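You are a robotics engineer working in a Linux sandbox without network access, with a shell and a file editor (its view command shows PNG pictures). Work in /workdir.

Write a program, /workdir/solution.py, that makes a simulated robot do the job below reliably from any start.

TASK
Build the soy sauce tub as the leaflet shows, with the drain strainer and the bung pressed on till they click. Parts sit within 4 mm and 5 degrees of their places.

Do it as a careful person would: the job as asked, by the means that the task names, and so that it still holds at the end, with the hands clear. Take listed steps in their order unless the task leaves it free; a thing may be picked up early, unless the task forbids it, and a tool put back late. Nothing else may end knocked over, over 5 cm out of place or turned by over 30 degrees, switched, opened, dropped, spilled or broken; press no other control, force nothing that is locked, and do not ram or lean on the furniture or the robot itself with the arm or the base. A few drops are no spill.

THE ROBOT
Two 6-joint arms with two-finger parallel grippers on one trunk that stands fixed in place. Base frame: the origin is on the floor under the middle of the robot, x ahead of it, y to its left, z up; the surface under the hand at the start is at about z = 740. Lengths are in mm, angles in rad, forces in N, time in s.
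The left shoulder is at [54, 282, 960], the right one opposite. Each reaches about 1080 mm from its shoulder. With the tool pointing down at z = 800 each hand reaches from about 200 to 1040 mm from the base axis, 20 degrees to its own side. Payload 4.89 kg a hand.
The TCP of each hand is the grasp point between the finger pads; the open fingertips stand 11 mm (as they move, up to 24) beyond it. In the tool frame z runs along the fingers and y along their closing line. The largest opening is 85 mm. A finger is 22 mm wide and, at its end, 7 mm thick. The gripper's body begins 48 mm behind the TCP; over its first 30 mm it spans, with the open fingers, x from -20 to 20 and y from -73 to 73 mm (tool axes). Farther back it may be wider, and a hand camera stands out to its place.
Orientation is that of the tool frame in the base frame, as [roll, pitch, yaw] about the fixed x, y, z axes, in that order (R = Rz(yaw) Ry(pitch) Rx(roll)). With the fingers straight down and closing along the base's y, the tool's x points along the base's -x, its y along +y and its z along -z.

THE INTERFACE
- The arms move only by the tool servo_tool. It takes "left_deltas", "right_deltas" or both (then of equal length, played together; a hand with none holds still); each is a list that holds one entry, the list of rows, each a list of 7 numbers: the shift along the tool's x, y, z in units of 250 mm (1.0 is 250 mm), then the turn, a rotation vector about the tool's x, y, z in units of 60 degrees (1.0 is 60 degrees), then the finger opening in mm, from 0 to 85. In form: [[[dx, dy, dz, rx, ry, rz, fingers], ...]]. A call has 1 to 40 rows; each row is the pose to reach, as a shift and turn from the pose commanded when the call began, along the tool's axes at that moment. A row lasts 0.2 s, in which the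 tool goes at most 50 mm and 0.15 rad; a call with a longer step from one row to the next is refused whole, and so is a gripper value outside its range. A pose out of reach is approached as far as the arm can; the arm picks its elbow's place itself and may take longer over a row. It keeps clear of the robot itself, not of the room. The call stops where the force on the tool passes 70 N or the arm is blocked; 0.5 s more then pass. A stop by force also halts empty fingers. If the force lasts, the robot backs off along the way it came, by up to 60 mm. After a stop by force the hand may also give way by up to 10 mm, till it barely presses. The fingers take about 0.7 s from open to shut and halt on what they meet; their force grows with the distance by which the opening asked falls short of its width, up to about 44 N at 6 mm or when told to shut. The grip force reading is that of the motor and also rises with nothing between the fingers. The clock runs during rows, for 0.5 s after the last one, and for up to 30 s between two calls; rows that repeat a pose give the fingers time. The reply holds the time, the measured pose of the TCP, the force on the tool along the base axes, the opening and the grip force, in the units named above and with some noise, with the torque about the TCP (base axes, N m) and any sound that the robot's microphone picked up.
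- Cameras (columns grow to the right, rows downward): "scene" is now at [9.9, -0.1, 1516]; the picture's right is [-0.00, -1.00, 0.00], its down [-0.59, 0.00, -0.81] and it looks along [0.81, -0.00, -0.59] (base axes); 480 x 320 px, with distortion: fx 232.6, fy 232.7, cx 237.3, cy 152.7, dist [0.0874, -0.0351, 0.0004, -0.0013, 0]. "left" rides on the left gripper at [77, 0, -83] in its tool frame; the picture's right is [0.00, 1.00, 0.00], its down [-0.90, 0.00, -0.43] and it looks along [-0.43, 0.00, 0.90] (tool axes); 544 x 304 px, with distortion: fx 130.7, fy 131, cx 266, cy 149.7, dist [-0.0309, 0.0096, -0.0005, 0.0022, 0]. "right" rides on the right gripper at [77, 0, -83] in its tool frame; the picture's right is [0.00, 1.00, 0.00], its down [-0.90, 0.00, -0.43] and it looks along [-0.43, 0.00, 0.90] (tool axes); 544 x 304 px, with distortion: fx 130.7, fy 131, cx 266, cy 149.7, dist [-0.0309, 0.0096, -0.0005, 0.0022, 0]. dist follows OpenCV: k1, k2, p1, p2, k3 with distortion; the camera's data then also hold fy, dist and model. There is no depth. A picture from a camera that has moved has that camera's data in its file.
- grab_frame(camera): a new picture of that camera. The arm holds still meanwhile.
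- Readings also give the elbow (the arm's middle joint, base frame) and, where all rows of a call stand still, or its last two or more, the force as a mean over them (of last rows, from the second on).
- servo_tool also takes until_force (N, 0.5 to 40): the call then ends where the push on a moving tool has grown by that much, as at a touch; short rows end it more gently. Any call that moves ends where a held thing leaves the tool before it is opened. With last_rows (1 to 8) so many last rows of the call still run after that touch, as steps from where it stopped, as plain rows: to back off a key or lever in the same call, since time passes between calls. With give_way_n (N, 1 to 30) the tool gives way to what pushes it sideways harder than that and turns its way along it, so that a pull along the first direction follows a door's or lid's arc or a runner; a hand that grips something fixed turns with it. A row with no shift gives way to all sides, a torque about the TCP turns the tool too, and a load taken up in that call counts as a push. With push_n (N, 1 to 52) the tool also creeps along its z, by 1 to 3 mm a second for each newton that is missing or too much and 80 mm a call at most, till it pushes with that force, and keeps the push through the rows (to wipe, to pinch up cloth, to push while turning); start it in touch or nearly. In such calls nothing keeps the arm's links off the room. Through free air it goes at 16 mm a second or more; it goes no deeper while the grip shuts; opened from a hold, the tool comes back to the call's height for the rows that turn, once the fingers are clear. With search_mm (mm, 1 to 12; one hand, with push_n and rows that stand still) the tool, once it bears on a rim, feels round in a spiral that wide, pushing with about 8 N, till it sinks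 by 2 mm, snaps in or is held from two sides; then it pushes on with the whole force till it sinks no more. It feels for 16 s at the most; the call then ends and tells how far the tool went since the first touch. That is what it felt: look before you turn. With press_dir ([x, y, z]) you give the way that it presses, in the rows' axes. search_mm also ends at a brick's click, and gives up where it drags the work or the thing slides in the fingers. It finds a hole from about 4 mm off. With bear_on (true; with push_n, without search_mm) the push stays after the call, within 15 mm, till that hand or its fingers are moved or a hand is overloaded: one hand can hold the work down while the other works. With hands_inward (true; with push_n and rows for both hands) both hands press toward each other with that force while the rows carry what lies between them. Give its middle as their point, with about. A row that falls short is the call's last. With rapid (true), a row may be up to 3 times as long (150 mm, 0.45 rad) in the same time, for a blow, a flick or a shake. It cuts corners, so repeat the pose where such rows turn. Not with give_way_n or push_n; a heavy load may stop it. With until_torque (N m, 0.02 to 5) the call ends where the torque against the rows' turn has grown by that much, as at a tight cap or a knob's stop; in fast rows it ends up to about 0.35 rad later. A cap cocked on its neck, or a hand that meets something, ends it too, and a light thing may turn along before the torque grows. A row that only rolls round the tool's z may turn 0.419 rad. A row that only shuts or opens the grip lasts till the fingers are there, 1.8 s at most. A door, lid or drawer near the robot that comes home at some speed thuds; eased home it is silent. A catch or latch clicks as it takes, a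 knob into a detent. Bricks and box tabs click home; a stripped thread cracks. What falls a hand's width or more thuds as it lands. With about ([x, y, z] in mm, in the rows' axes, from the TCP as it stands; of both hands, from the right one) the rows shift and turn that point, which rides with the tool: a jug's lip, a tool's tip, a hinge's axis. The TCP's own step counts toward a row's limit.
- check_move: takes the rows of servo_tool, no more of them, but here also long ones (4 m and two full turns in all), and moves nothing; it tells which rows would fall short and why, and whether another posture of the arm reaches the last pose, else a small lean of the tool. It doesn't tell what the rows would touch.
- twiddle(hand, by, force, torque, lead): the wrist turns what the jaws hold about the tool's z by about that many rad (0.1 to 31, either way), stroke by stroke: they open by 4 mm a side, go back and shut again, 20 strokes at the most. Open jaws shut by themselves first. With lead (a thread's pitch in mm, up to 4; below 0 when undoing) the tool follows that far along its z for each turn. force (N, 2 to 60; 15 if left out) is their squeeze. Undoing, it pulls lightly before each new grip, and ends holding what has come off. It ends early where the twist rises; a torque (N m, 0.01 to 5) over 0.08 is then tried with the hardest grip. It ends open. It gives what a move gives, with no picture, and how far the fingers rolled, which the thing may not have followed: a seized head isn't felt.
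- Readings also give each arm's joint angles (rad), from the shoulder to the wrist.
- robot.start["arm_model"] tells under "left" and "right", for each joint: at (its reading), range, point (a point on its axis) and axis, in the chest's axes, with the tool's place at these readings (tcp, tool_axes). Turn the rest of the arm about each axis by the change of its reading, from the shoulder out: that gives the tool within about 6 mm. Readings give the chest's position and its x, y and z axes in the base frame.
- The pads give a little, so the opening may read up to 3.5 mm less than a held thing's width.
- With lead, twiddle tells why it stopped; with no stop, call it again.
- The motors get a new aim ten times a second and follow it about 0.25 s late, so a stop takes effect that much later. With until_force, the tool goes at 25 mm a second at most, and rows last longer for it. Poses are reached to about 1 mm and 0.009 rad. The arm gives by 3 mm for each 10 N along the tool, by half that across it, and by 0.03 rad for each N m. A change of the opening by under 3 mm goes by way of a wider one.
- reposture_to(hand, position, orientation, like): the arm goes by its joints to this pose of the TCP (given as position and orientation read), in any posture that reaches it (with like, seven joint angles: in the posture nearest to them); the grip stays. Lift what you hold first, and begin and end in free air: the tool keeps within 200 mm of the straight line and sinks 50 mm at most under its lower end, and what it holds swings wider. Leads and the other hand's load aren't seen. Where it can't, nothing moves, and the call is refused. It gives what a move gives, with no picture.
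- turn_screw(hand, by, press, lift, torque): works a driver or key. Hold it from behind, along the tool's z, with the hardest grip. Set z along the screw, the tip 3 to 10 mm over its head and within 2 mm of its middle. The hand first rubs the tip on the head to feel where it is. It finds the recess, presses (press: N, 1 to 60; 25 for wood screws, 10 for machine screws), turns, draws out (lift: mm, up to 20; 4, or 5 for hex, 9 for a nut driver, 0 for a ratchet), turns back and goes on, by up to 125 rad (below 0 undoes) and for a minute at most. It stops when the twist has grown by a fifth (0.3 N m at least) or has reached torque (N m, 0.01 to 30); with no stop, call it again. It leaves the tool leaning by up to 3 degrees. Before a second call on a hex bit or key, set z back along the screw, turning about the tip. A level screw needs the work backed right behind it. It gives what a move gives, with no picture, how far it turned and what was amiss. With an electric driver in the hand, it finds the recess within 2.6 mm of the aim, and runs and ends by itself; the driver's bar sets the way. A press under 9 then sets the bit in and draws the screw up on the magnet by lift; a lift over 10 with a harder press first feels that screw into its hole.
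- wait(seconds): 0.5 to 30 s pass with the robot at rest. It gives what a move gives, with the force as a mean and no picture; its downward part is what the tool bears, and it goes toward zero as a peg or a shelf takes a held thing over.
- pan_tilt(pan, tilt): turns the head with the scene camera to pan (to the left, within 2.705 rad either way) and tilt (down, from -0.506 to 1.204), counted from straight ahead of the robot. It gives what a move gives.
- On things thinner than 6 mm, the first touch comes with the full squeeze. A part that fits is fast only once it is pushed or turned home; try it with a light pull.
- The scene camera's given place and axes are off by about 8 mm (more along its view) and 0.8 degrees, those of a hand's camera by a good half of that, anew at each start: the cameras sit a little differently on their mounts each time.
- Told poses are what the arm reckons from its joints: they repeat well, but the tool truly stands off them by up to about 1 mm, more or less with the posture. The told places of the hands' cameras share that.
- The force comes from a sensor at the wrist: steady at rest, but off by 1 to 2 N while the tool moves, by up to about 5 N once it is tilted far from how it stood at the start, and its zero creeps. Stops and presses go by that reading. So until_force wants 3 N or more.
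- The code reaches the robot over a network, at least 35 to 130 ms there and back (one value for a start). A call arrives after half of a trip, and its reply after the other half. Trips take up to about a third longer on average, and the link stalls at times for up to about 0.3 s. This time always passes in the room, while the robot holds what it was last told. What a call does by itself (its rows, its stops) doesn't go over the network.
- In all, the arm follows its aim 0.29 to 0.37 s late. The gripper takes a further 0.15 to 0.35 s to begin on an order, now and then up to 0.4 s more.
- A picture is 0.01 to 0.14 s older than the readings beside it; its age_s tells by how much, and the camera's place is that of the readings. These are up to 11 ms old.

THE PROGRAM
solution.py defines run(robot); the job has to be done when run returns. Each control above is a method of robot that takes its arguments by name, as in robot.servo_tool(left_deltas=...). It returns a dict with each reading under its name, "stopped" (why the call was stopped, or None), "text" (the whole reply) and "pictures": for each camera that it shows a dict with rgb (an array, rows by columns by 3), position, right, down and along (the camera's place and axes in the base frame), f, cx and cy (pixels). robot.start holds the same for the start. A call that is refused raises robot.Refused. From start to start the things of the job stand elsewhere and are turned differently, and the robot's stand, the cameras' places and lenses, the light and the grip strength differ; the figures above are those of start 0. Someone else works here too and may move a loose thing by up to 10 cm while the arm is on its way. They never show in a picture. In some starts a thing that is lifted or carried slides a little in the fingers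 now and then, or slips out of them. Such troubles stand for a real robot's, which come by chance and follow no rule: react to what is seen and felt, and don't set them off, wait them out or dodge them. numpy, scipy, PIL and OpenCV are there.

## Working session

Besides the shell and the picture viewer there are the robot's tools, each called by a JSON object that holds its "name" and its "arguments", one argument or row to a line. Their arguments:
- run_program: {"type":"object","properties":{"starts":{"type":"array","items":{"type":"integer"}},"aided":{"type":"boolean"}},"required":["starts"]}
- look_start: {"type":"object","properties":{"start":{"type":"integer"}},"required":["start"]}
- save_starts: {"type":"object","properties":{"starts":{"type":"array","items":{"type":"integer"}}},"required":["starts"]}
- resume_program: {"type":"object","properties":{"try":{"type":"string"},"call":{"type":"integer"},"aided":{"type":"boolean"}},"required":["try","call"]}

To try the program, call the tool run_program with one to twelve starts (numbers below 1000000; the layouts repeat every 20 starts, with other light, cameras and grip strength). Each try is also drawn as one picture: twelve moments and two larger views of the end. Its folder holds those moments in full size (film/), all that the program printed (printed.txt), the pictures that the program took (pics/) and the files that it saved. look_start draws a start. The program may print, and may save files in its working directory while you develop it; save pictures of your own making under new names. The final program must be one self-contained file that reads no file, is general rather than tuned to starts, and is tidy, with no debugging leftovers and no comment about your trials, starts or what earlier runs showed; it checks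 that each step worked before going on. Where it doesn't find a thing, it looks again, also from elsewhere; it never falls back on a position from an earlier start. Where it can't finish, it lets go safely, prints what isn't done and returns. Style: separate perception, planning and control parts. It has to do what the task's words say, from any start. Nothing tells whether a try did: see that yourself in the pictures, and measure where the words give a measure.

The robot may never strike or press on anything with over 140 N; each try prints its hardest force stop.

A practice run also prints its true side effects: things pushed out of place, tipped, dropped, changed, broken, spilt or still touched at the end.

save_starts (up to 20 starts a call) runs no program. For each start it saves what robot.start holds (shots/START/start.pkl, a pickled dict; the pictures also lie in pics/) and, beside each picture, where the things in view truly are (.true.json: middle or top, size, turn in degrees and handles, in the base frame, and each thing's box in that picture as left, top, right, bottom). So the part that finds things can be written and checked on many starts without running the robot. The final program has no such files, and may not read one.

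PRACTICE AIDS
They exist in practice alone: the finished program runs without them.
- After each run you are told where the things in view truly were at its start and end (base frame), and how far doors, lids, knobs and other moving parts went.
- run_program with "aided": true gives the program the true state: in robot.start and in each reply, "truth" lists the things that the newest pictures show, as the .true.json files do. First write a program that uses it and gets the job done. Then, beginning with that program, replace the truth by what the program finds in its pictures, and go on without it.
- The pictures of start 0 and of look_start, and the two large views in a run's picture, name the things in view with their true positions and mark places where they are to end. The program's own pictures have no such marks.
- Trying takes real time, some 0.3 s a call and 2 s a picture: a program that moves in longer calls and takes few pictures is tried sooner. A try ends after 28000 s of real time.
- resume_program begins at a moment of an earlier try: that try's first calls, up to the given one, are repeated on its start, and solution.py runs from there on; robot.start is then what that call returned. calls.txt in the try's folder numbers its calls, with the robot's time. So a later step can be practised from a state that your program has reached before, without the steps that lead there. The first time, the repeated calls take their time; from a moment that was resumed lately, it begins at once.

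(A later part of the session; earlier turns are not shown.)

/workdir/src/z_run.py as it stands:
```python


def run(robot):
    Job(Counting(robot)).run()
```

```bash
cd /workdir; ls; wc -l src/*.py x/*.py; cat resume.txt; cat build.sh
```

```text
__pycache__
base.py
build.sh
cal2.py
dev.py
e1.py
e2.py
e3.py
e4.py
ed.py
fake.py
fit0.py
geo.py
kin.py
lg.sh
m1.py
m2.py
m3.py
meas.py
model0.py
mont.py
pics
resume.txt
runs
shots
sim.py
solution.py
src
start0
t1.py
t10.py
t11.py
t12.py
t13.py
t14.py
t15.py
t16.py
t17.py
t18.py
t2.py
t3.py
t4.py
t5.py
t6.py
t7.py
t8.py
t9.py
v
x
  207 src/a_head.py
  135 src/b_kit.py
  394 src/c_see.py
  274 src/d_plan.py
   74 src/e_arm.py
  259 src/f_job.py
   81 src/y_dbg.py
    4 src/z_run.py
   57 x/cur.py
   24 x/e5.py
   12 x/e6.py
   40 x/e7.py
   24 x/e8.py
   24 x/e9.py
   31 x/lib.py
 1640 total
/workdir/runs/016_start2/cp2.pkl
#!/bin/bash
cd /workdir; cat src/[a-y]_*.py ${1:-src/z_run.py} > solution.py; python -m py_compile solution.py && wc -l solution.py
```

```bash
cd /workdir; cat src/a_head.py src/b_kit.py
```

```text
"""Builds the soy sauce tub of the leaflet with two arms.

The file has five parts: geometry, the shapes of the kit, perception, planning and control, and the job
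itself. Lengths are in mm, forces in N and angles in degrees; poses are 4 x 4 matrices.
"""
import functools
import itertools
import re

import cv2
import numpy as np
from scipy import fft, ndimage
from scipy.optimize import linear_sum_assignment
from scipy.spatial.transform import Rotation


# ======================================================================================================
# Geometry
# ======================================================================================================

def shift(x=0.0, y=0.0, z=0.0):
    pose = np.eye(4)
    pose[:3, 3] = x, y, z
    return pose


def turn(x=0.0, y=0.0, z=0.0):
    """The turn with this rotation vector."""
    pose = np.eye(4)
    pose[:3, :3] = Rotation.from_rotvec([x, y, z], degrees=True).as_matrix()
    return pose


def nudge(six):
    return shift(*six[:3]) @ turn(*six[3:])


def inverse(pose):
    result = np.eye(4)
    result[:3, :3] = pose[:3, :3].T
    result[:3, 3] = -pose[:3, :3].T @ pose[:3, 3]
    return result


def apply(pose, points):
    return np.asarray(points, float) @ pose[:3, :3].T + pose[:3, 3]


def rotation_vector(pose):
    return Rotation.from_matrix(pose[:3, :3]).as_rotvec(degrees=True)


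def difference(first, second):
    """The six numbers that nudge the first pose onto the second."""
    step = inverse(first) @ second
    return np.r_[step[:3, 3], rotation_vector(step)]


def blend(first, second, share):
    return first @ nudge(share * difference(first, second))


def heading(pose):
    return np.degrees(np.arctan2(pose[1, 0], pose[0, 0]))


def tilt(pose):
    return np.degrees(np.arccos(np.clip(pose[2, 2], -1, 1)))


def wrapped(angle, period=360.0):
    return (angle + period / 2) % period - period / 2


def upright(x, y, z, yaw=0.0):
    return shift(x, y, z) @ turn(z=yaw)


def raised(pose, height):
    return shift(z=height) @ pose


def unit(vectors):
    return vectors / np.maximum(np.linalg.norm(vectors, axis=-1, keepdims=True), 1e-9)


def circle(radius, corners=32):
    angles = np.arange(corners) * 2 * np.pi / corners
    return radius * np.c_[np.cos(angles), np.sin(angles)]


def rectangle(x0, x1, y0, y1):
    return np.array([(x0, y0), (x1, y0), (x1, y1), (x0, y1)], float)


def at_height(polygon, z):
    return np.c_[polygon, np.full(len(polygon), float(z))]


class Block:
    """A convex solid between two counter-clockwise polygons with as many corners each."""

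    def __init__(self, polygon, z0, z1, top=None, pose=np.eye(4)):
        self.low = apply(pose, at_height(polygon, z0))
        self.high = apply(pose, at_height(polygon if top is None else top, z1))
        self.sides = unit(np.cross(np.roll(self.low, -1, 0) - self.low, self.high - self.low))
        self.up = pose[:3, 2]
        self.normals = np.vstack([self.sides, -self.up, self.up])
        self.offsets = np.sum(self.normals * np.vstack([self.low, self.low[0], self.high[0]]), 1)

    def edges(self):
        """Each edge as its two ends and the normals of the two faces that meet in it."""
        for i, side in enumerate(self.sides):
            j = (i + 1) % len(self.sides)
            yield self.low[i], self.low[j], side, -self.up
            yield self.high[i], self.high[j], side, self.up
            yield self.low[j], self.high[j], side, self.sides[j]

    def depth(self, points):
        """How far the points lie inside; negative outside."""
        return np.min(self.offsets - points @ self.normals.T, axis=-1)

    def skin(self, spacing):
        """Points over the whole surface, about that far apart."""
        def patch(a, b, c, d):
            u = np.linspace(0, 1, 2 + int(max(np.linalg.norm(b - a), np.linalg.norm(d - c)) / spacing))
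            v = np.linspace(0, 1, 2 + int(max(np.linalg.norm(c - a), np.linalg.norm(d - b)) / spacing))
            near, far = a + np.outer(u, b - a), c + np.outer(u, d - c)
            return (near + v[:, None, None] * (far - near)).reshape(-1, 3)

        low, high, count = self.low, self.high, len(self.low)
        patches = [patch(low[i - 1], low[i], high[i - 1], high[i]) for i in range(count)]
        patches += [patch(cap[i], cap[i + 1], cap[-1 - i], cap[-2 - i])
                    for cap in (low, high) for i in range((count - 1) // 2)]
        points = np.vstack(patches)
        return points[np.unique(np.round(points / spacing * 1.5), axis=0, return_index=True)[1]]

    def hides(self, points, eye):
        """Which of the points this solid hides from the eye."""
        room = self.offsets - 0.15 - points @ self.normals.T
        rate = (eye - points) @ self.normals.T
        cross = room / np.where(np.abs(rate) < 1e-9, 1e-9, rate)
        enter = np.where(rate <= -1e-9, cross, 0).max(1)
        leave = np.where(rate > -1e-9, cross, 1).min(1)
        return np.maximum(enter, 0) < np.minimum(leave, 1)


def box(x0, x1, y0, y1, z0, z1):
    return Block(rectangle(x0, x1, y0, y1), z0, z1)


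def cylinder(radius, z0, z1, top_radius=None, pose=np.eye(4)):
    return Block(circle(radius), z0, z1, circle(top_radius or radius), pose)


def ring(inner, outer, z0, z1, pose=np.eye(4), pieces=32):
    inside, outside = circle(inner, pieces), circle(outer, pieces)
    return [Block(np.array([inside[i - 1], outside[i - 1], outside[i], inside[i]]), z0, z1, pose=pose)
            for i in range(pieces)]


class Shape:
    """A rigid thing as points along its edges: those of its blocks, and outlines that lie on its faces.

    An outline is (polygon, pose, contrast), counter-clockwise in the x-y plane of its pose and seen from
    +z. Its contrast is 1 where it is darker inside, -1 where it is brighter inside and 0 where unknown.
    """

    def __init__(self, blocks=(), outlines=(), hidden=(), spacing=2.0):
        self.blocks, self.shown = list(blocks) + list(hidden), len(blocks)
        rows = []

        def add(start, end, first, second, smooth, contrast):
            length = np.linalg.norm(end - start)
            count = max(1, int(round(length / spacing)))
            margin = 1.2 / length if length > 6 and count > 1 else 0.5 / count
            for share in np.linspace(margin, 1 - margin, count):
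                rows.append(np.r_[start + share * (end - start), (end - start) / length, first, second,
                                  smooth, contrast])

        for block in blocks:
            for start, end, first, second in block.edges():
                add(start, end, first, second, first @ second > 0.95, 0)
        for polygon, pose, contrast in outlines:
            corners = apply(pose, at_height(polygon, 0))
            for start, end in zip(corners, np.roll(corners, -1, 0)):
                add(start, end, pose[:3, 2], pose[:3, 2], False, contrast)
        rows = np.array(rows)
        points, first, second = rows[:, :3], rows[:, 6:9], rows[:, 9:12]
        joined = np.zeros(len(rows), bool)
        for block in self.blocks:
            joined |= block.depth(points + 0.3 * first - 0.1 * second) > 0.02
            joined |= block.depth(points + 0.3 * second - 0.1 * first) > 0.02
        rows = rows[~joined]
        self.points, self.tangents, self.first, self.second = np.split(rows[:, :12], 4, axis=1)
        self.smooth, self.contrast = rows[:, 12] > 0, rows[:, 13]
        self.radius = np.linalg.norm(self.points, axis=1).max()
        self.bounds = box(*np.c_[self.points.min(0) - 0.5, self.points.max(0) + 0.5].ravel())

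    def visible(self, eye):
        """Which edge points show from this place in the shape's own frame."""
        sight = unit(eye - self.points)
        first, second = np.sum(sight * self.first, 1), np.sum(sight * self.second, 1)
        seen = np.where(self.smooth, first * second < 0, np.maximum(first, second) > 0.05)
        for block in self.blocks:
            seen[seen] = ~block.hides(self.points[seen], eye)
        return seen


# ======================================================================================================
# The kit and the hand
# ======================================================================================================

TABLE, TRAY = 740.0, 750.0
BOARD_TOP, DRUM_TOP, STAVE_STEP, STAVE_TOP = 14.0, 72.0, 82.0, 110.0
SLOT_RADIUS, DISH_PLACE, DRUM_RADIUS, SPIGOT_HEIGHT = 64.0, -124.7, 83.0, 44.0


def slot_pose(angle):
    """Where a stave stands in the tub; angle 0 is opposite the spigot."""
    return turn(z=angle) @ shift(SLOT_RADIUS, 0, DRUM_TOP)


MORTISES = [(rectangle(-5.5, 5.5, -10.5, 10.5), slot_pose(angle), 1) for angle in range(0, 360, 30)]
SPIGOT_HOLE = (rectangle(-7, 7, -7, 7), shift(-DRUM_RADIUS, 0, SPIGOT_HEIGHT) @ turn(y=-90), 1)
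TUB = Shape([box(-161, 89, -89, 89, 0, BOARD_TOP), cylinder(DRUM_RADIUS, BOARD_TOP, DRUM_TOP),
             cylinder(8, DRUM_TOP, 81)] + ring(22.6, 25.4, BOARD_TOP, 20, shift(DISH_PLACE), 16),
            MORTISES + [SPIGOT_HOLE], spacing=3)
TUB_FRONT = Shape([box(-161, -60, -89, 89, 0, BOARD_TOP)], [SPIGOT_HOLE],
                  [box(-100, 89, -89.5, 89.5, 0, BOARD_TOP + 0.5), cylinder(DRUM_RADIUS, BOARD_TOP, DRUM_TOP)], spacing=3)
MORTISE_RING = Shape(outlines=MORTISES, spacing=2.5)


class Grip:
    """A way to hold a part: the fingers close across `width` round `middle`, along one of the `headings`
    in the part's x-y plane, and their tips go no lower than `low`."""

    def __init__(self, width, low, middle=(0, 0), headings=range(0, 360, 15), room=14, max_lean=50):
        self.width, self.low, self.middle, self.headings = width, low, middle, headings
        self.opening, self.release, self.max_lean = width + room, width + 7, max_lean

    def tools(self):
        """The tool's possible poses in the part's frame."""
        tools = []
        for lean in range(-self.max_lean, self.max_lean + 1, 5):
            rise = 11 * abs(np.sin(np.radians(lean)))
            back = finger_length(self.width) - (9 - rise) / np.cos(np.radians(lean))
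            tools += [upright(*self.middle, self.low + 9, angle - 90) @ turn(y=180 + lean) @ shift(z=-back)
                      for angle in self.headings]
        return np.array(tools)


class Kind:
    """A sort of part. Its origin is on the face that it rests on when built in.

    symmetry is the least turn about z that leaves it the same, 0 for a round part; height is that of its
    origin above the tray, as it is laid out.
    """

    def __init__(self, name, shape, colour, symmetry, height, grips):
        self.name, self.shape, self.colour, self.symmetry, self.grips = name, shape, colour, symmetry, grips
        self.laid_out = shift(z=height)
        self.skin = np.vstack([block.skin(5) for block in shape.blocks])
        self.core = np.vstack([0.5 * (corners + corners.mean(0)) for block in shape.blocks[:shape.shown]
                               for corners in [np.vstack([block.low, block.high])]])


def stave_section(radius):
    """A stave's cross-section where its outer face has this radius in the tub."""
    angles = np.linspace(-1, 1, 5) * (np.radians(15) - 0.4 / radius)
    return np.vstack([(-5.7, -15.2), radius * np.c_[np.cos(angles), np.sin(angles)] - (SLOT_RADIUS, 0), (-5.7, 15.2)])


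def hoop_grips(radius, low):
    return [Grip(3, low, radius * point, (angle, angle + 180), 10, 20)
            for angle, point in zip(range(0, 360, 15), circle(1, 24))]


# Colours as the mean and the spread of log(red / green), log(blue / green) and log(green), less the drum's.
PALE_WOOD = (-0.03, -0.08, 0.1), (0.1, 0.18, 0.55)
DARK_WOOD = (-0.02, 0.14, -0.35), (0.13, 0.17, 0.42)
STEEL = (-0.31, 0.35, 0.25), (0.1, 0.12, 0.35)
CHINA = (-0.34, 0.39, 0.8), (0.08, 0.09, 0.3)
COPPER = (0.22, -0.4, -0.1), (0.22, 0.35, 0.55)

STAVE = Kind("stave", Shape([Block(stave_section(74), 0, STAVE_STEP), Block(stave_section(69.5), STAVE_STEP, 105.5),
                             Block(stave_section(69.5), 105.5, STAVE_TOP, stave_section(67)),
                             box(-5, 5, -10, 10, -14, 0)]),
             PALE_WOOD, 360, 14, [Grip(11, STAVE_STEP + 3, headings=(0, 180), room=13)])
STRAINER = Kind("drain strainer", Shape([cylinder(18, 0, 22), cylinder(18, 22, 26.5, 15.7)]),
                STEEL, 0, 0, [Grip(36, 4)])
DISH = Kind("drip dish", Shape([cylinder(19, 0, 14, 24)], [(circle(21.5), shift(z=14), 0)]),
            CHINA, 0, 0, [Grip(48, 6.5)])
SPIGOT = Kind("spigot", Shape([box(-48, 0, -11, 11, -10, 10), box(0, 30, -6.5, 6.5, -6.5, 6.5)],
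                              [(circle(5.5, 16), shift(-20, 0, 10), 1)]),
              DARK_WOOD, 360, 18.2, [Grip(22, -7, (-28, 0), (90, 270))])
KEY = Kind("spigot key", Shape([box(-5, 5, -16, 16, 0, 18)], hidden=[cylinder(5, -16, 0)]),
           DARK_WOOD, 180, 18, [Grip(10, 3, headings=(0, 180)), Grip(32, 3, headings=(90, 270))])
BROAD_HOOP = Kind("broad hoop", Shape(ring(75, 78, 0, 26), spacing=4), COPPER, 0, 0, hoop_grips(76.5, 16))
NARROW_HOOP = Kind("narrow hoop", Shape(ring(70.5, 73.5, 0, 16), spacing=4), COPPER, 0, 0, hoop_grips(72, 9))
LID = Kind("lid", Shape([cylinder(55, -7, 0), cylinder(70, 0, 8), box(36, 48, -45, 45, 8, 24),
                         box(-48, -36, -45, 45, 8, 24)], [(circle(8, 16), shift(z=8), 0)], spacing=3),
           PALE_WOOD, 180, 7, [Grip(12, 10, (x, 0), (0, 180)) for x in (-42, 42)])
BUNG = Kind("bung", Shape([cylinder(8, -14, 0), cylinder(14, 0, 13.5), cylinder(14, 13.5, 16.5, 11)]),
            DARK_WOOD, 0, 14, [Grip(28, 3)])


class Thing:
    """One part, and where it was last seen."""

    def __init__(self, kind, pose):
        self.kind, self.pose, self.built_in = kind, pose, False


CAMERA = np.array([77.0, 0.0, -83.0, 1.0])


def finger_length(gap):
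    """How far the fingertips stand beyond the TCP at this opening."""
    return np.interp(gap, [0, 10, 20, 30, 40, 50, 60, 70, 85], [24, 24, 23.5, 22.6, 21.4, 19.9, 17.9, 15.5, 11])


def gripper_blocks(gap, spare=0.0):
    """The gripper in the tool's frame, with its fingers oversize by `spare`."""
    half, tip = gap / 2, finger_length(gap)
    blocks = [box(-21, 21, -64 - gap / 8, 64 + gap / 8, -140, -46)]
    for pose in (turn(), turn(z=180)):
        pad = rectangle(-11 - spare, 11 + spare, half - spare / 3, half + 8 + 2 * spare)
        blocks.append(Block(pad, -48, tip + spare, pose=pose))
        blocks.append(Block(rectangle(-21, 21, max(half - 25, 0), half + 45), -48, tip - 36,
                            rectangle(-15, 15, half + 1, half + 22), pose))
    return blocks


@functools.cache
def hand_skin(gap):
    """Points on the gripper, its camera and the wrist, in the tool's frame."""
    body, *fingers = gripper_blocks(gap)
    bulk = [body, box(38, 105, -18, 18, -115, -73), Block(circle(42, 12), -250, -74)]
    return np.vstack([block.skin(3.5) for block in fingers[::2]] + [block.skin(7) for block in fingers[1::2]]
                     + [block.skin(11) for block in bulk])
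```

```bash
cd /workdir; cat src/e_arm.py src/f_job.py
```

```text
# ======================================================================================================
# Control
# ======================================================================================================

class Arm:
    """One arm: the pose it was last told to take (aim), and what it reads."""

    def __init__(self, robot, side, sounds):
        self.robot, self.side, self.sounds = robot, side, sounds
        self.camera = Camera()
        self.read(robot.start)
        self.aim, self.reach = self.pose, Reach(side)
        self.opening = float(np.clip(self.gap, 0, 85))

    def listen(self, reply):
        for heard in re.findall(r"heard: (.*)", reply["text"]):
            self.sounds += re.findall(r"\w+", heard)
            note("heard", heard)
        return reply

    def read(self, reply):
        self.reply = self.listen(reply)
        self.pose = shift(*reply[self.side + "_position"])
        self.pose[:3, :3] = Rotation.from_euler("xyz", reply[self.side + "_orientation"]).as_matrix()
        self.force = np.array(reply[self.side + "_force"])
        self.gap = reply[self.side + "_finger_gap"]

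    def rows(self, poses):
        steps = [difference(self.aim, pose) for pose in poses]
        return [[*(step[:3] / 250).tolist(), *(step[3:] / 60).tolist(), float(self.opening)] for step in steps]

    def send(self, poses, **options):
        """Plays one row for each pose; tells whether the call ran to its end."""
        self.read(self.robot.servo_tool(**{self.side + "_deltas": [self.rows(poses)]}, **options))
        finished = self.reply["stopped"] is None
        note_stop(self)
        travel = np.linalg.norm(difference(self.aim, poses[-1]))
        resting = len(poses) > 1 and poses[-1] is poses[-2]
        if not finished or "push_n" in options:
            self.aim = self.pose
        else:
            self.aim = blend(poses[-1], self.pose, min(1.0, travel / 40) if resting else 0.0)
        return finished

    def follow(self, poses, **options):
        """Plays any number of rows, in as few calls as the interface allows."""
        poses = list(poses)
        while poses:
            count = 1
            while count < min(len(poses), 40) and np.linalg.norm(difference(self.aim, poses[count])[3:]) < 160:
                count += 1
            if not self.send(poses[:count], **options):
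                return False
            poses = poses[count:]
        return True

    def move(self, *goals, step=48.0, rest=0, **options):
        """Goes straight from goal to goal, by at most `step` mm a row."""
        poses = [self.aim]
        for goal in goals:
            poses += list(self.reach.leg(poses[-1], goal, step))
        return self.follow(poses[1:] + poses[-1:] * rest, **options)

    def set_fingers(self, opening):
        self.opening = opening
        self.send([self.aim] * 2)

    def look(self):
        self.seen = self.listen(self.robot.grab_frame(camera=self.side))
        picture = self.seen["pictures"][self.side]
        keep_view(self, picture)
        return View(picture, self.pose, self.gap, self.camera)


# ======================================================================================================
# The job
# ======================================================================================================

class Lost(Exception):
    """The part at hand is not where it was thought to be."""


class Job:
    KIT = ((LID, 1), (BROAD_HOOP, 1), (NARROW_HOOP, 1), (DISH, 1), (BUNG, 1), (SPIGOT, 1), (STRAINER, 1), (KEY, 1),
           (STAVE, 12))
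    VIEWS = {"right": ((700, -350), (870, -350), (740, -40)), "left": ((700, 300), (870, 330), (870, 150), (700, 130))}
    MORE_VIEWS = ((620, -200), (780, -480), (920, -200), (620, 0), (780, 240), (620, 420), (920, 440), (940, 60))
    POKES = ((0, 0), (0, 1.4), (0, -1.4), (1.3, 0), (-1.3, 0), (1.3, 1.8), (-1.3, -1.8), (1.3, -1.8), (-1.3, 1.8),
             (0, 3), (0, -3))

    def __init__(self, robot):
        self.sounds, self.bench = [], Bench()
        self.arms = [Arm(robot, side, self.sounds) for side in ("right", "left")]
        self.parked = set()

    # Getting about ------------------------------------------------------------------------------------

    def travel(self, arm, goal, room, skin=None, rest=1):
        """Takes the arm to the goal on a free way; tells whether it got there."""
        skin = hand_skin(round(arm.opening)) if skin is None else skin
        way = plan_route(arm.reach, room, arm.aim, goal, skin)
        if way is None:
            raise Stuck(f"the {arm.side} arm finds no free way")
        self.parked.discard(arm)
        return arm.move(*way, rest=rest) and np.linalg.norm(difference(goal, arm.pose)) < 5

    def park(self, arm, room):
        if arm not in self.parked:
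            self.travel(arm, shift(500, 480 * arm.reach.sign, 1020) @ turn(y=180), room, rest=0)
            self.parked.add(arm)

    def make_way(self, arm, room):
        for other in self.arms:
            if other is not arm:
                self.park(other, room)

    def look_at(self, arm, room, point, distance=250, **how):
        """A picture of the point, in a list; the list is empty where the arm can't get a view of it."""
        pose = plan_look(arm.reach, room, hand_skin(85), np.array(point, float), distance, **how)
        if pose is None:
            return []
        self.make_way(arm, room)
        arm.opening = 85
        self.travel(arm, pose, room)
        return [arm.look()]

    def arm_near(self, point):
        return self.arms[int(point[1] > 0)]

    # Finding things -----------------------------------------------------------------------------------

    def survey(self):
        """Finds the tub, calibrates both cameras on it and finds the parts."""
        high, views = Room([], TRAY + 130), []
        for arm in self.arms:
            for point in self.VIEWS[arm.side]:
                views += self.look_at(arm, high, (*point, TRAY))
            if self.bench.tub is None:
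                self.locate_tub(views[-1:], high)
            views += self.calibrate(arm, high)
        for point in self.MORE_VIEWS:
            for kind, count in self.KIT:
                if len(self.bench.loose(kind)) < count:
                    self.bench.find(kind, count - len(self.bench.loose(kind)), views, [raised(kind.laid_out, TRAY)])
            if len(self.bench.things) == sum(count for _, count in self.KIT):
                return
            views += self.look_at(self.arm_near(point), high, (*point, TRAY))

    def locate_tub(self, views, room):
        for point in ((760, -120), (760, 80), (900, -120), (900, 80), None):
            fit = self.bench.find_tub(views)
            note("tub found", fit.support, fit.pose[:2, 3], heading(fit.pose))
            if fit.support >= Bench.SURE:
                return self.bench.set_tub(fit.pose)
            if point:
                views = self.look_at(self.arm_near(point), room, (*point, TRAY)) or views
        raise Stuck("the tub bottom is nowhere to be seen")

    def calibrate(self, arm, room):
        for _ in range(3):
            views = []
            for roll, lean in ((0, 40), (-80, 15), (0, 15), (80, 15)):
                views += self.look_at(arm, room, apply(self.bench.tub, (0, 0, DRUM_TOP)), 90, roll=roll, lean=lean,
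                                      origin=np.zeros(3))
            fit = calibrate(views, self.bench.tub)
            note("calibrated", fit.support, arm.camera.mount_error, fit.pose[:3, 3], heading(fit.pose))
            front = face_front(views, fit.pose)
            if fit.support > 0.8 and front.support > 0.6:
                self.bench.set_tub(front.pose)
                return views
            arm.camera = Camera()
            self.locate_tub(self.look_at(arm, room, self.bench.tub[:3, 3]), room)
        raise Stuck(f"the {arm.side} camera can't be calibrated on the tub bottom")

    def find_again(self, kind, near):
        """Looks for a part round the point where it was last known, then over the whole table."""
        room, views = Room(self.bench.solids(), TRAY + 40), []
        rests = [raised(kind.laid_out, level) for level in (TRAY, TABLE)]
        x, y = near[:2]
        rounds = [[(x - 50, y - 45), (x + 20, y + 45)], [(x - 110, y + 70), (x + 70, y - 70)],
                  self.VIEWS["left"], self.VIEWS["right"], self.MORE_VIEWS[:4], self.MORE_VIEWS[4:]]
        for points in rounds:
            for point in points:
                arm = self.arm_near(near if points in rounds[:2] else point)
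                views += self.look_at(arm, room, (*point, TRAY), 270)
            if self.bench.find(kind, 1, views, rests):
                return
        raise Stuck(f"a {kind.name} is nowhere to be seen")

    # Handling one part --------------------------------------------------------------------------------

    def pick(self, carry):
        arm, thing, grip = carry.arm, carry.thing, carry.grip
        room = self.bench.room()
        self.make_way(arm, room)
        arm.opening = grip.opening
        self.travel(arm, carry.hover(), room)
        fit = examine(thing.kind, thing.pose, [arm.look()], self.bench.solids(thing), (2, 2, 0.3, 0, 0, 2))
        note("before pick", fit.support, difference(thing.pose, fit.pose))
        if fit.support < 0.4:
            raise Lost
        thing.pose = fit.pose
        pick = thing.pose @ carry.tool
        if not arm.move(raised(pick, carry.hover()[2, 3] - pick[2, 3] - 12), pick, step=10, rest=1, until_force=8):
            raise Lost
        arm.set_fingers(0)
        note("gripped", arm.gap, arm.pose[:3, 3] - pick[:3, 3], arm.force)
        if abs(arm.gap - grip.width) > min(3.0, 0.6 * grip.width):
            arm.set_fingers(grip.opening)
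            raise Lost
        carry.tool = carry.tool @ nudge(difference(pick, arm.pose) * (1, 0, 1, 0, 1, 0))

    def check_hold(self, carry):
        if carry.arm.gap < 0.4 * carry.grip.width:
            carry.thing.pose = carry.arm.pose @ inverse(carry.tool)
            note("DROPPED", carry.thing.pose[:3, 3], carry.arm.reply["text"][-300:])
            raise Lost

    def bring(self, carry, step):
        """Carries the part to its entry, and measures there where the tub is and how the part sits in the hand."""
        arm, thing = carry.arm, carry.thing
        target, _, entry = step.stations(self.bench.base(step))
        arrived = self.travel(arm, entry @ target @ carry.spin @ carry.tool, self.bench.room(thing), carry.skin())
        self.check_hold(carry)
        if not arrived:
            raise Stuck(f"the {arm.side} arm was stopped on its way to the tub")
        self.measure(carry)

    def measure(self, carry):
        arm, thing = carry.arm, carry.thing
        view, expected = arm.look(), arm.pose @ inverse(carry.tool)
        fit = examine_held(thing.kind, expected, view, self.bench.solids(thing))
        slid = np.linalg.norm(difference(expected, fit.pose)[:3]) > 4.5
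        thing.pose = fit.pose if fit.support > 0.5 and (slid or thing.kind not in (STRAINER, KEY)) else expected
        carry.tool = inverse(thing.pose) @ arm.pose
        if not self.bench.check_tub(view):
            note("TUB MOVED?")

    def push(self, carry, step, place, way):
        """Pushes till the part goes no farther; gives how far it is short of its place."""
        arm = carry.arm
        short = (place[:3, 3] - arm.pose[:3, 3]) @ way
        for force in (step.force, 1.7 * step.force, 1.7 * step.force):
            arm.move(shift(*way * (short + step.beyond)) @ arm.aim, step=4, rest=1, until_force=force)
            self.check_hold(carry)
            before, short = short, (place[:3, 3] - arm.pose[:3, 3]) @ way
            note("push", force, short, arm.pose[:3, 3] - place[:3, 3], arm.force)
            if short < 0.7 or short > step.depth - 0.4 or before - short < 0.4:
                break
        return short

    def seat(self, carry, step):
        """Pushes the part into its seat, trying round about where it meets the rim; tells whether it is in."""
        arm = carry.arm
        for count, poke in enumerate(self.POKES):
            target, mouth, _ = step.stations(self.bench.base(step))
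            way = target[:3, :3] @ step.way
            sideways = np.cross(way, target[:3, 1]) * poke[0] + target[:3, 1] * poke[1]
            place = shift(*sideways) @ target @ carry.spin @ carry.tool
            if count == 0:
                arm.move(mouth @ place, step=8, rest=1, until_force=6)
            else:
                arm.move(mouth @ place, step=8, rest=1)
            note("mouth", count, arm.pose[:3, 3] - (mouth @ place)[:3, 3], arm.force)
            short = self.push(carry, step, place, way)
            if short > 3.2 and step.search:
                arm.send([arm.aim] * 2, push_n=step.force + 4, search_mm=6, press_dir=(way @ arm.aim[:3, :3]).tolist())
                note("SEARCH", arm.pose[:3, 3] - place[:3, 3], arm.force, extra(arm))
                arm.move(shift(*-way * max(0, -arm.force @ way - 3) * 0.3) @ arm.aim, rest=1)
                short = self.push(carry, step, place, way)
            if short < (5 if step.kind is SPIGOT else 3.2):
                return True
            if count % 3 == 0:
                arm.move(shift(*way * -6) @ mouth @ place, step=8, rest=1)
                self.measure(carry)
            if step.search and count == 2:
                break
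        return False

    def let_go(self, carry):
        arm, thing = carry.arm, carry.thing
        thing.pose = arm.pose @ inverse(carry.tool)
        arm.set_fingers(carry.grip.release)
        arm.move(carry.hover(), step=15, rest=1)

    def build_in(self, step):
        """Does one step of the leaflet."""
        for _ in range(5):
            if not self.bench.loose(step.kind):
                self.find_again(step.kind, self.bench.tub[:3, 3])
            carry = plan_carry(self.arms, self.bench, self.bench.loose(step.kind), *step.stations(self.bench.base(step)),
                               [later for later in LEAFLET[LEAFLET.index(step) + 1:] if later.kind is step.kind])
            if carry is None:
                raise Stuck(f"no hand can bring the {step.kind.name} to its place")
            thing = carry.thing
            note("==", step.name, carry.arm.side, thing.pose[:2, 3], 180 - tilt(carry.tool), carry.arm.reply["time_s"])
            try:
                self.pick(carry)
                self.bring(carry, step)
                if not self.seat(carry, step):
                    raise Stuck(f"the {step.name} won't go in")
                self.let_go(carry)
                thing.pose, thing.built_in = self.bench.base(step) @ step.place @ carry.spin, True
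                view = carry.arm.look()
                self.bench.check_tub(view)
                spread = (2, 0.5, 0.5, 1, 1, 1) if thing.kind is SPIGOT else (1, 1, 1, 1, 1, 1)
                fit = fit_shape(thing.kind.shape, [view], thing.pose, spread, screens=self.bench.solids(thing))
                note("after", fit.support, difference(thing.pose, fit.pose))
                note_truth(carry.arm, thing, self.bench.tub)
                if thing.kind is SPIGOT and fit.support > 0.5:
                    thing.pose = thing.pose @ shift(*difference(thing.pose, fit.pose)[:2])
                return
            except Lost:
                self.bench.things.remove(thing)
                self.find_again(thing.kind, thing.pose[:3, 3])
        raise Stuck(f"the {step.name} can't be got hold of")

    def run(self):
        to_do = list(LEAFLET)
        try:
            if not restore(self, to_do):
                self.survey()
            while to_do:
                checkpoint(self, to_do)
                self.build_in(to_do[0])
                to_do.pop(0)
            for arm in self.arms:
                self.park(arm, self.bench.room())
            print("The tub is built.")
        except Stuck as trouble:
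            print(f"Stopped: {trouble}. Not done: {', '.join(step.name for step in to_do)}.")
```

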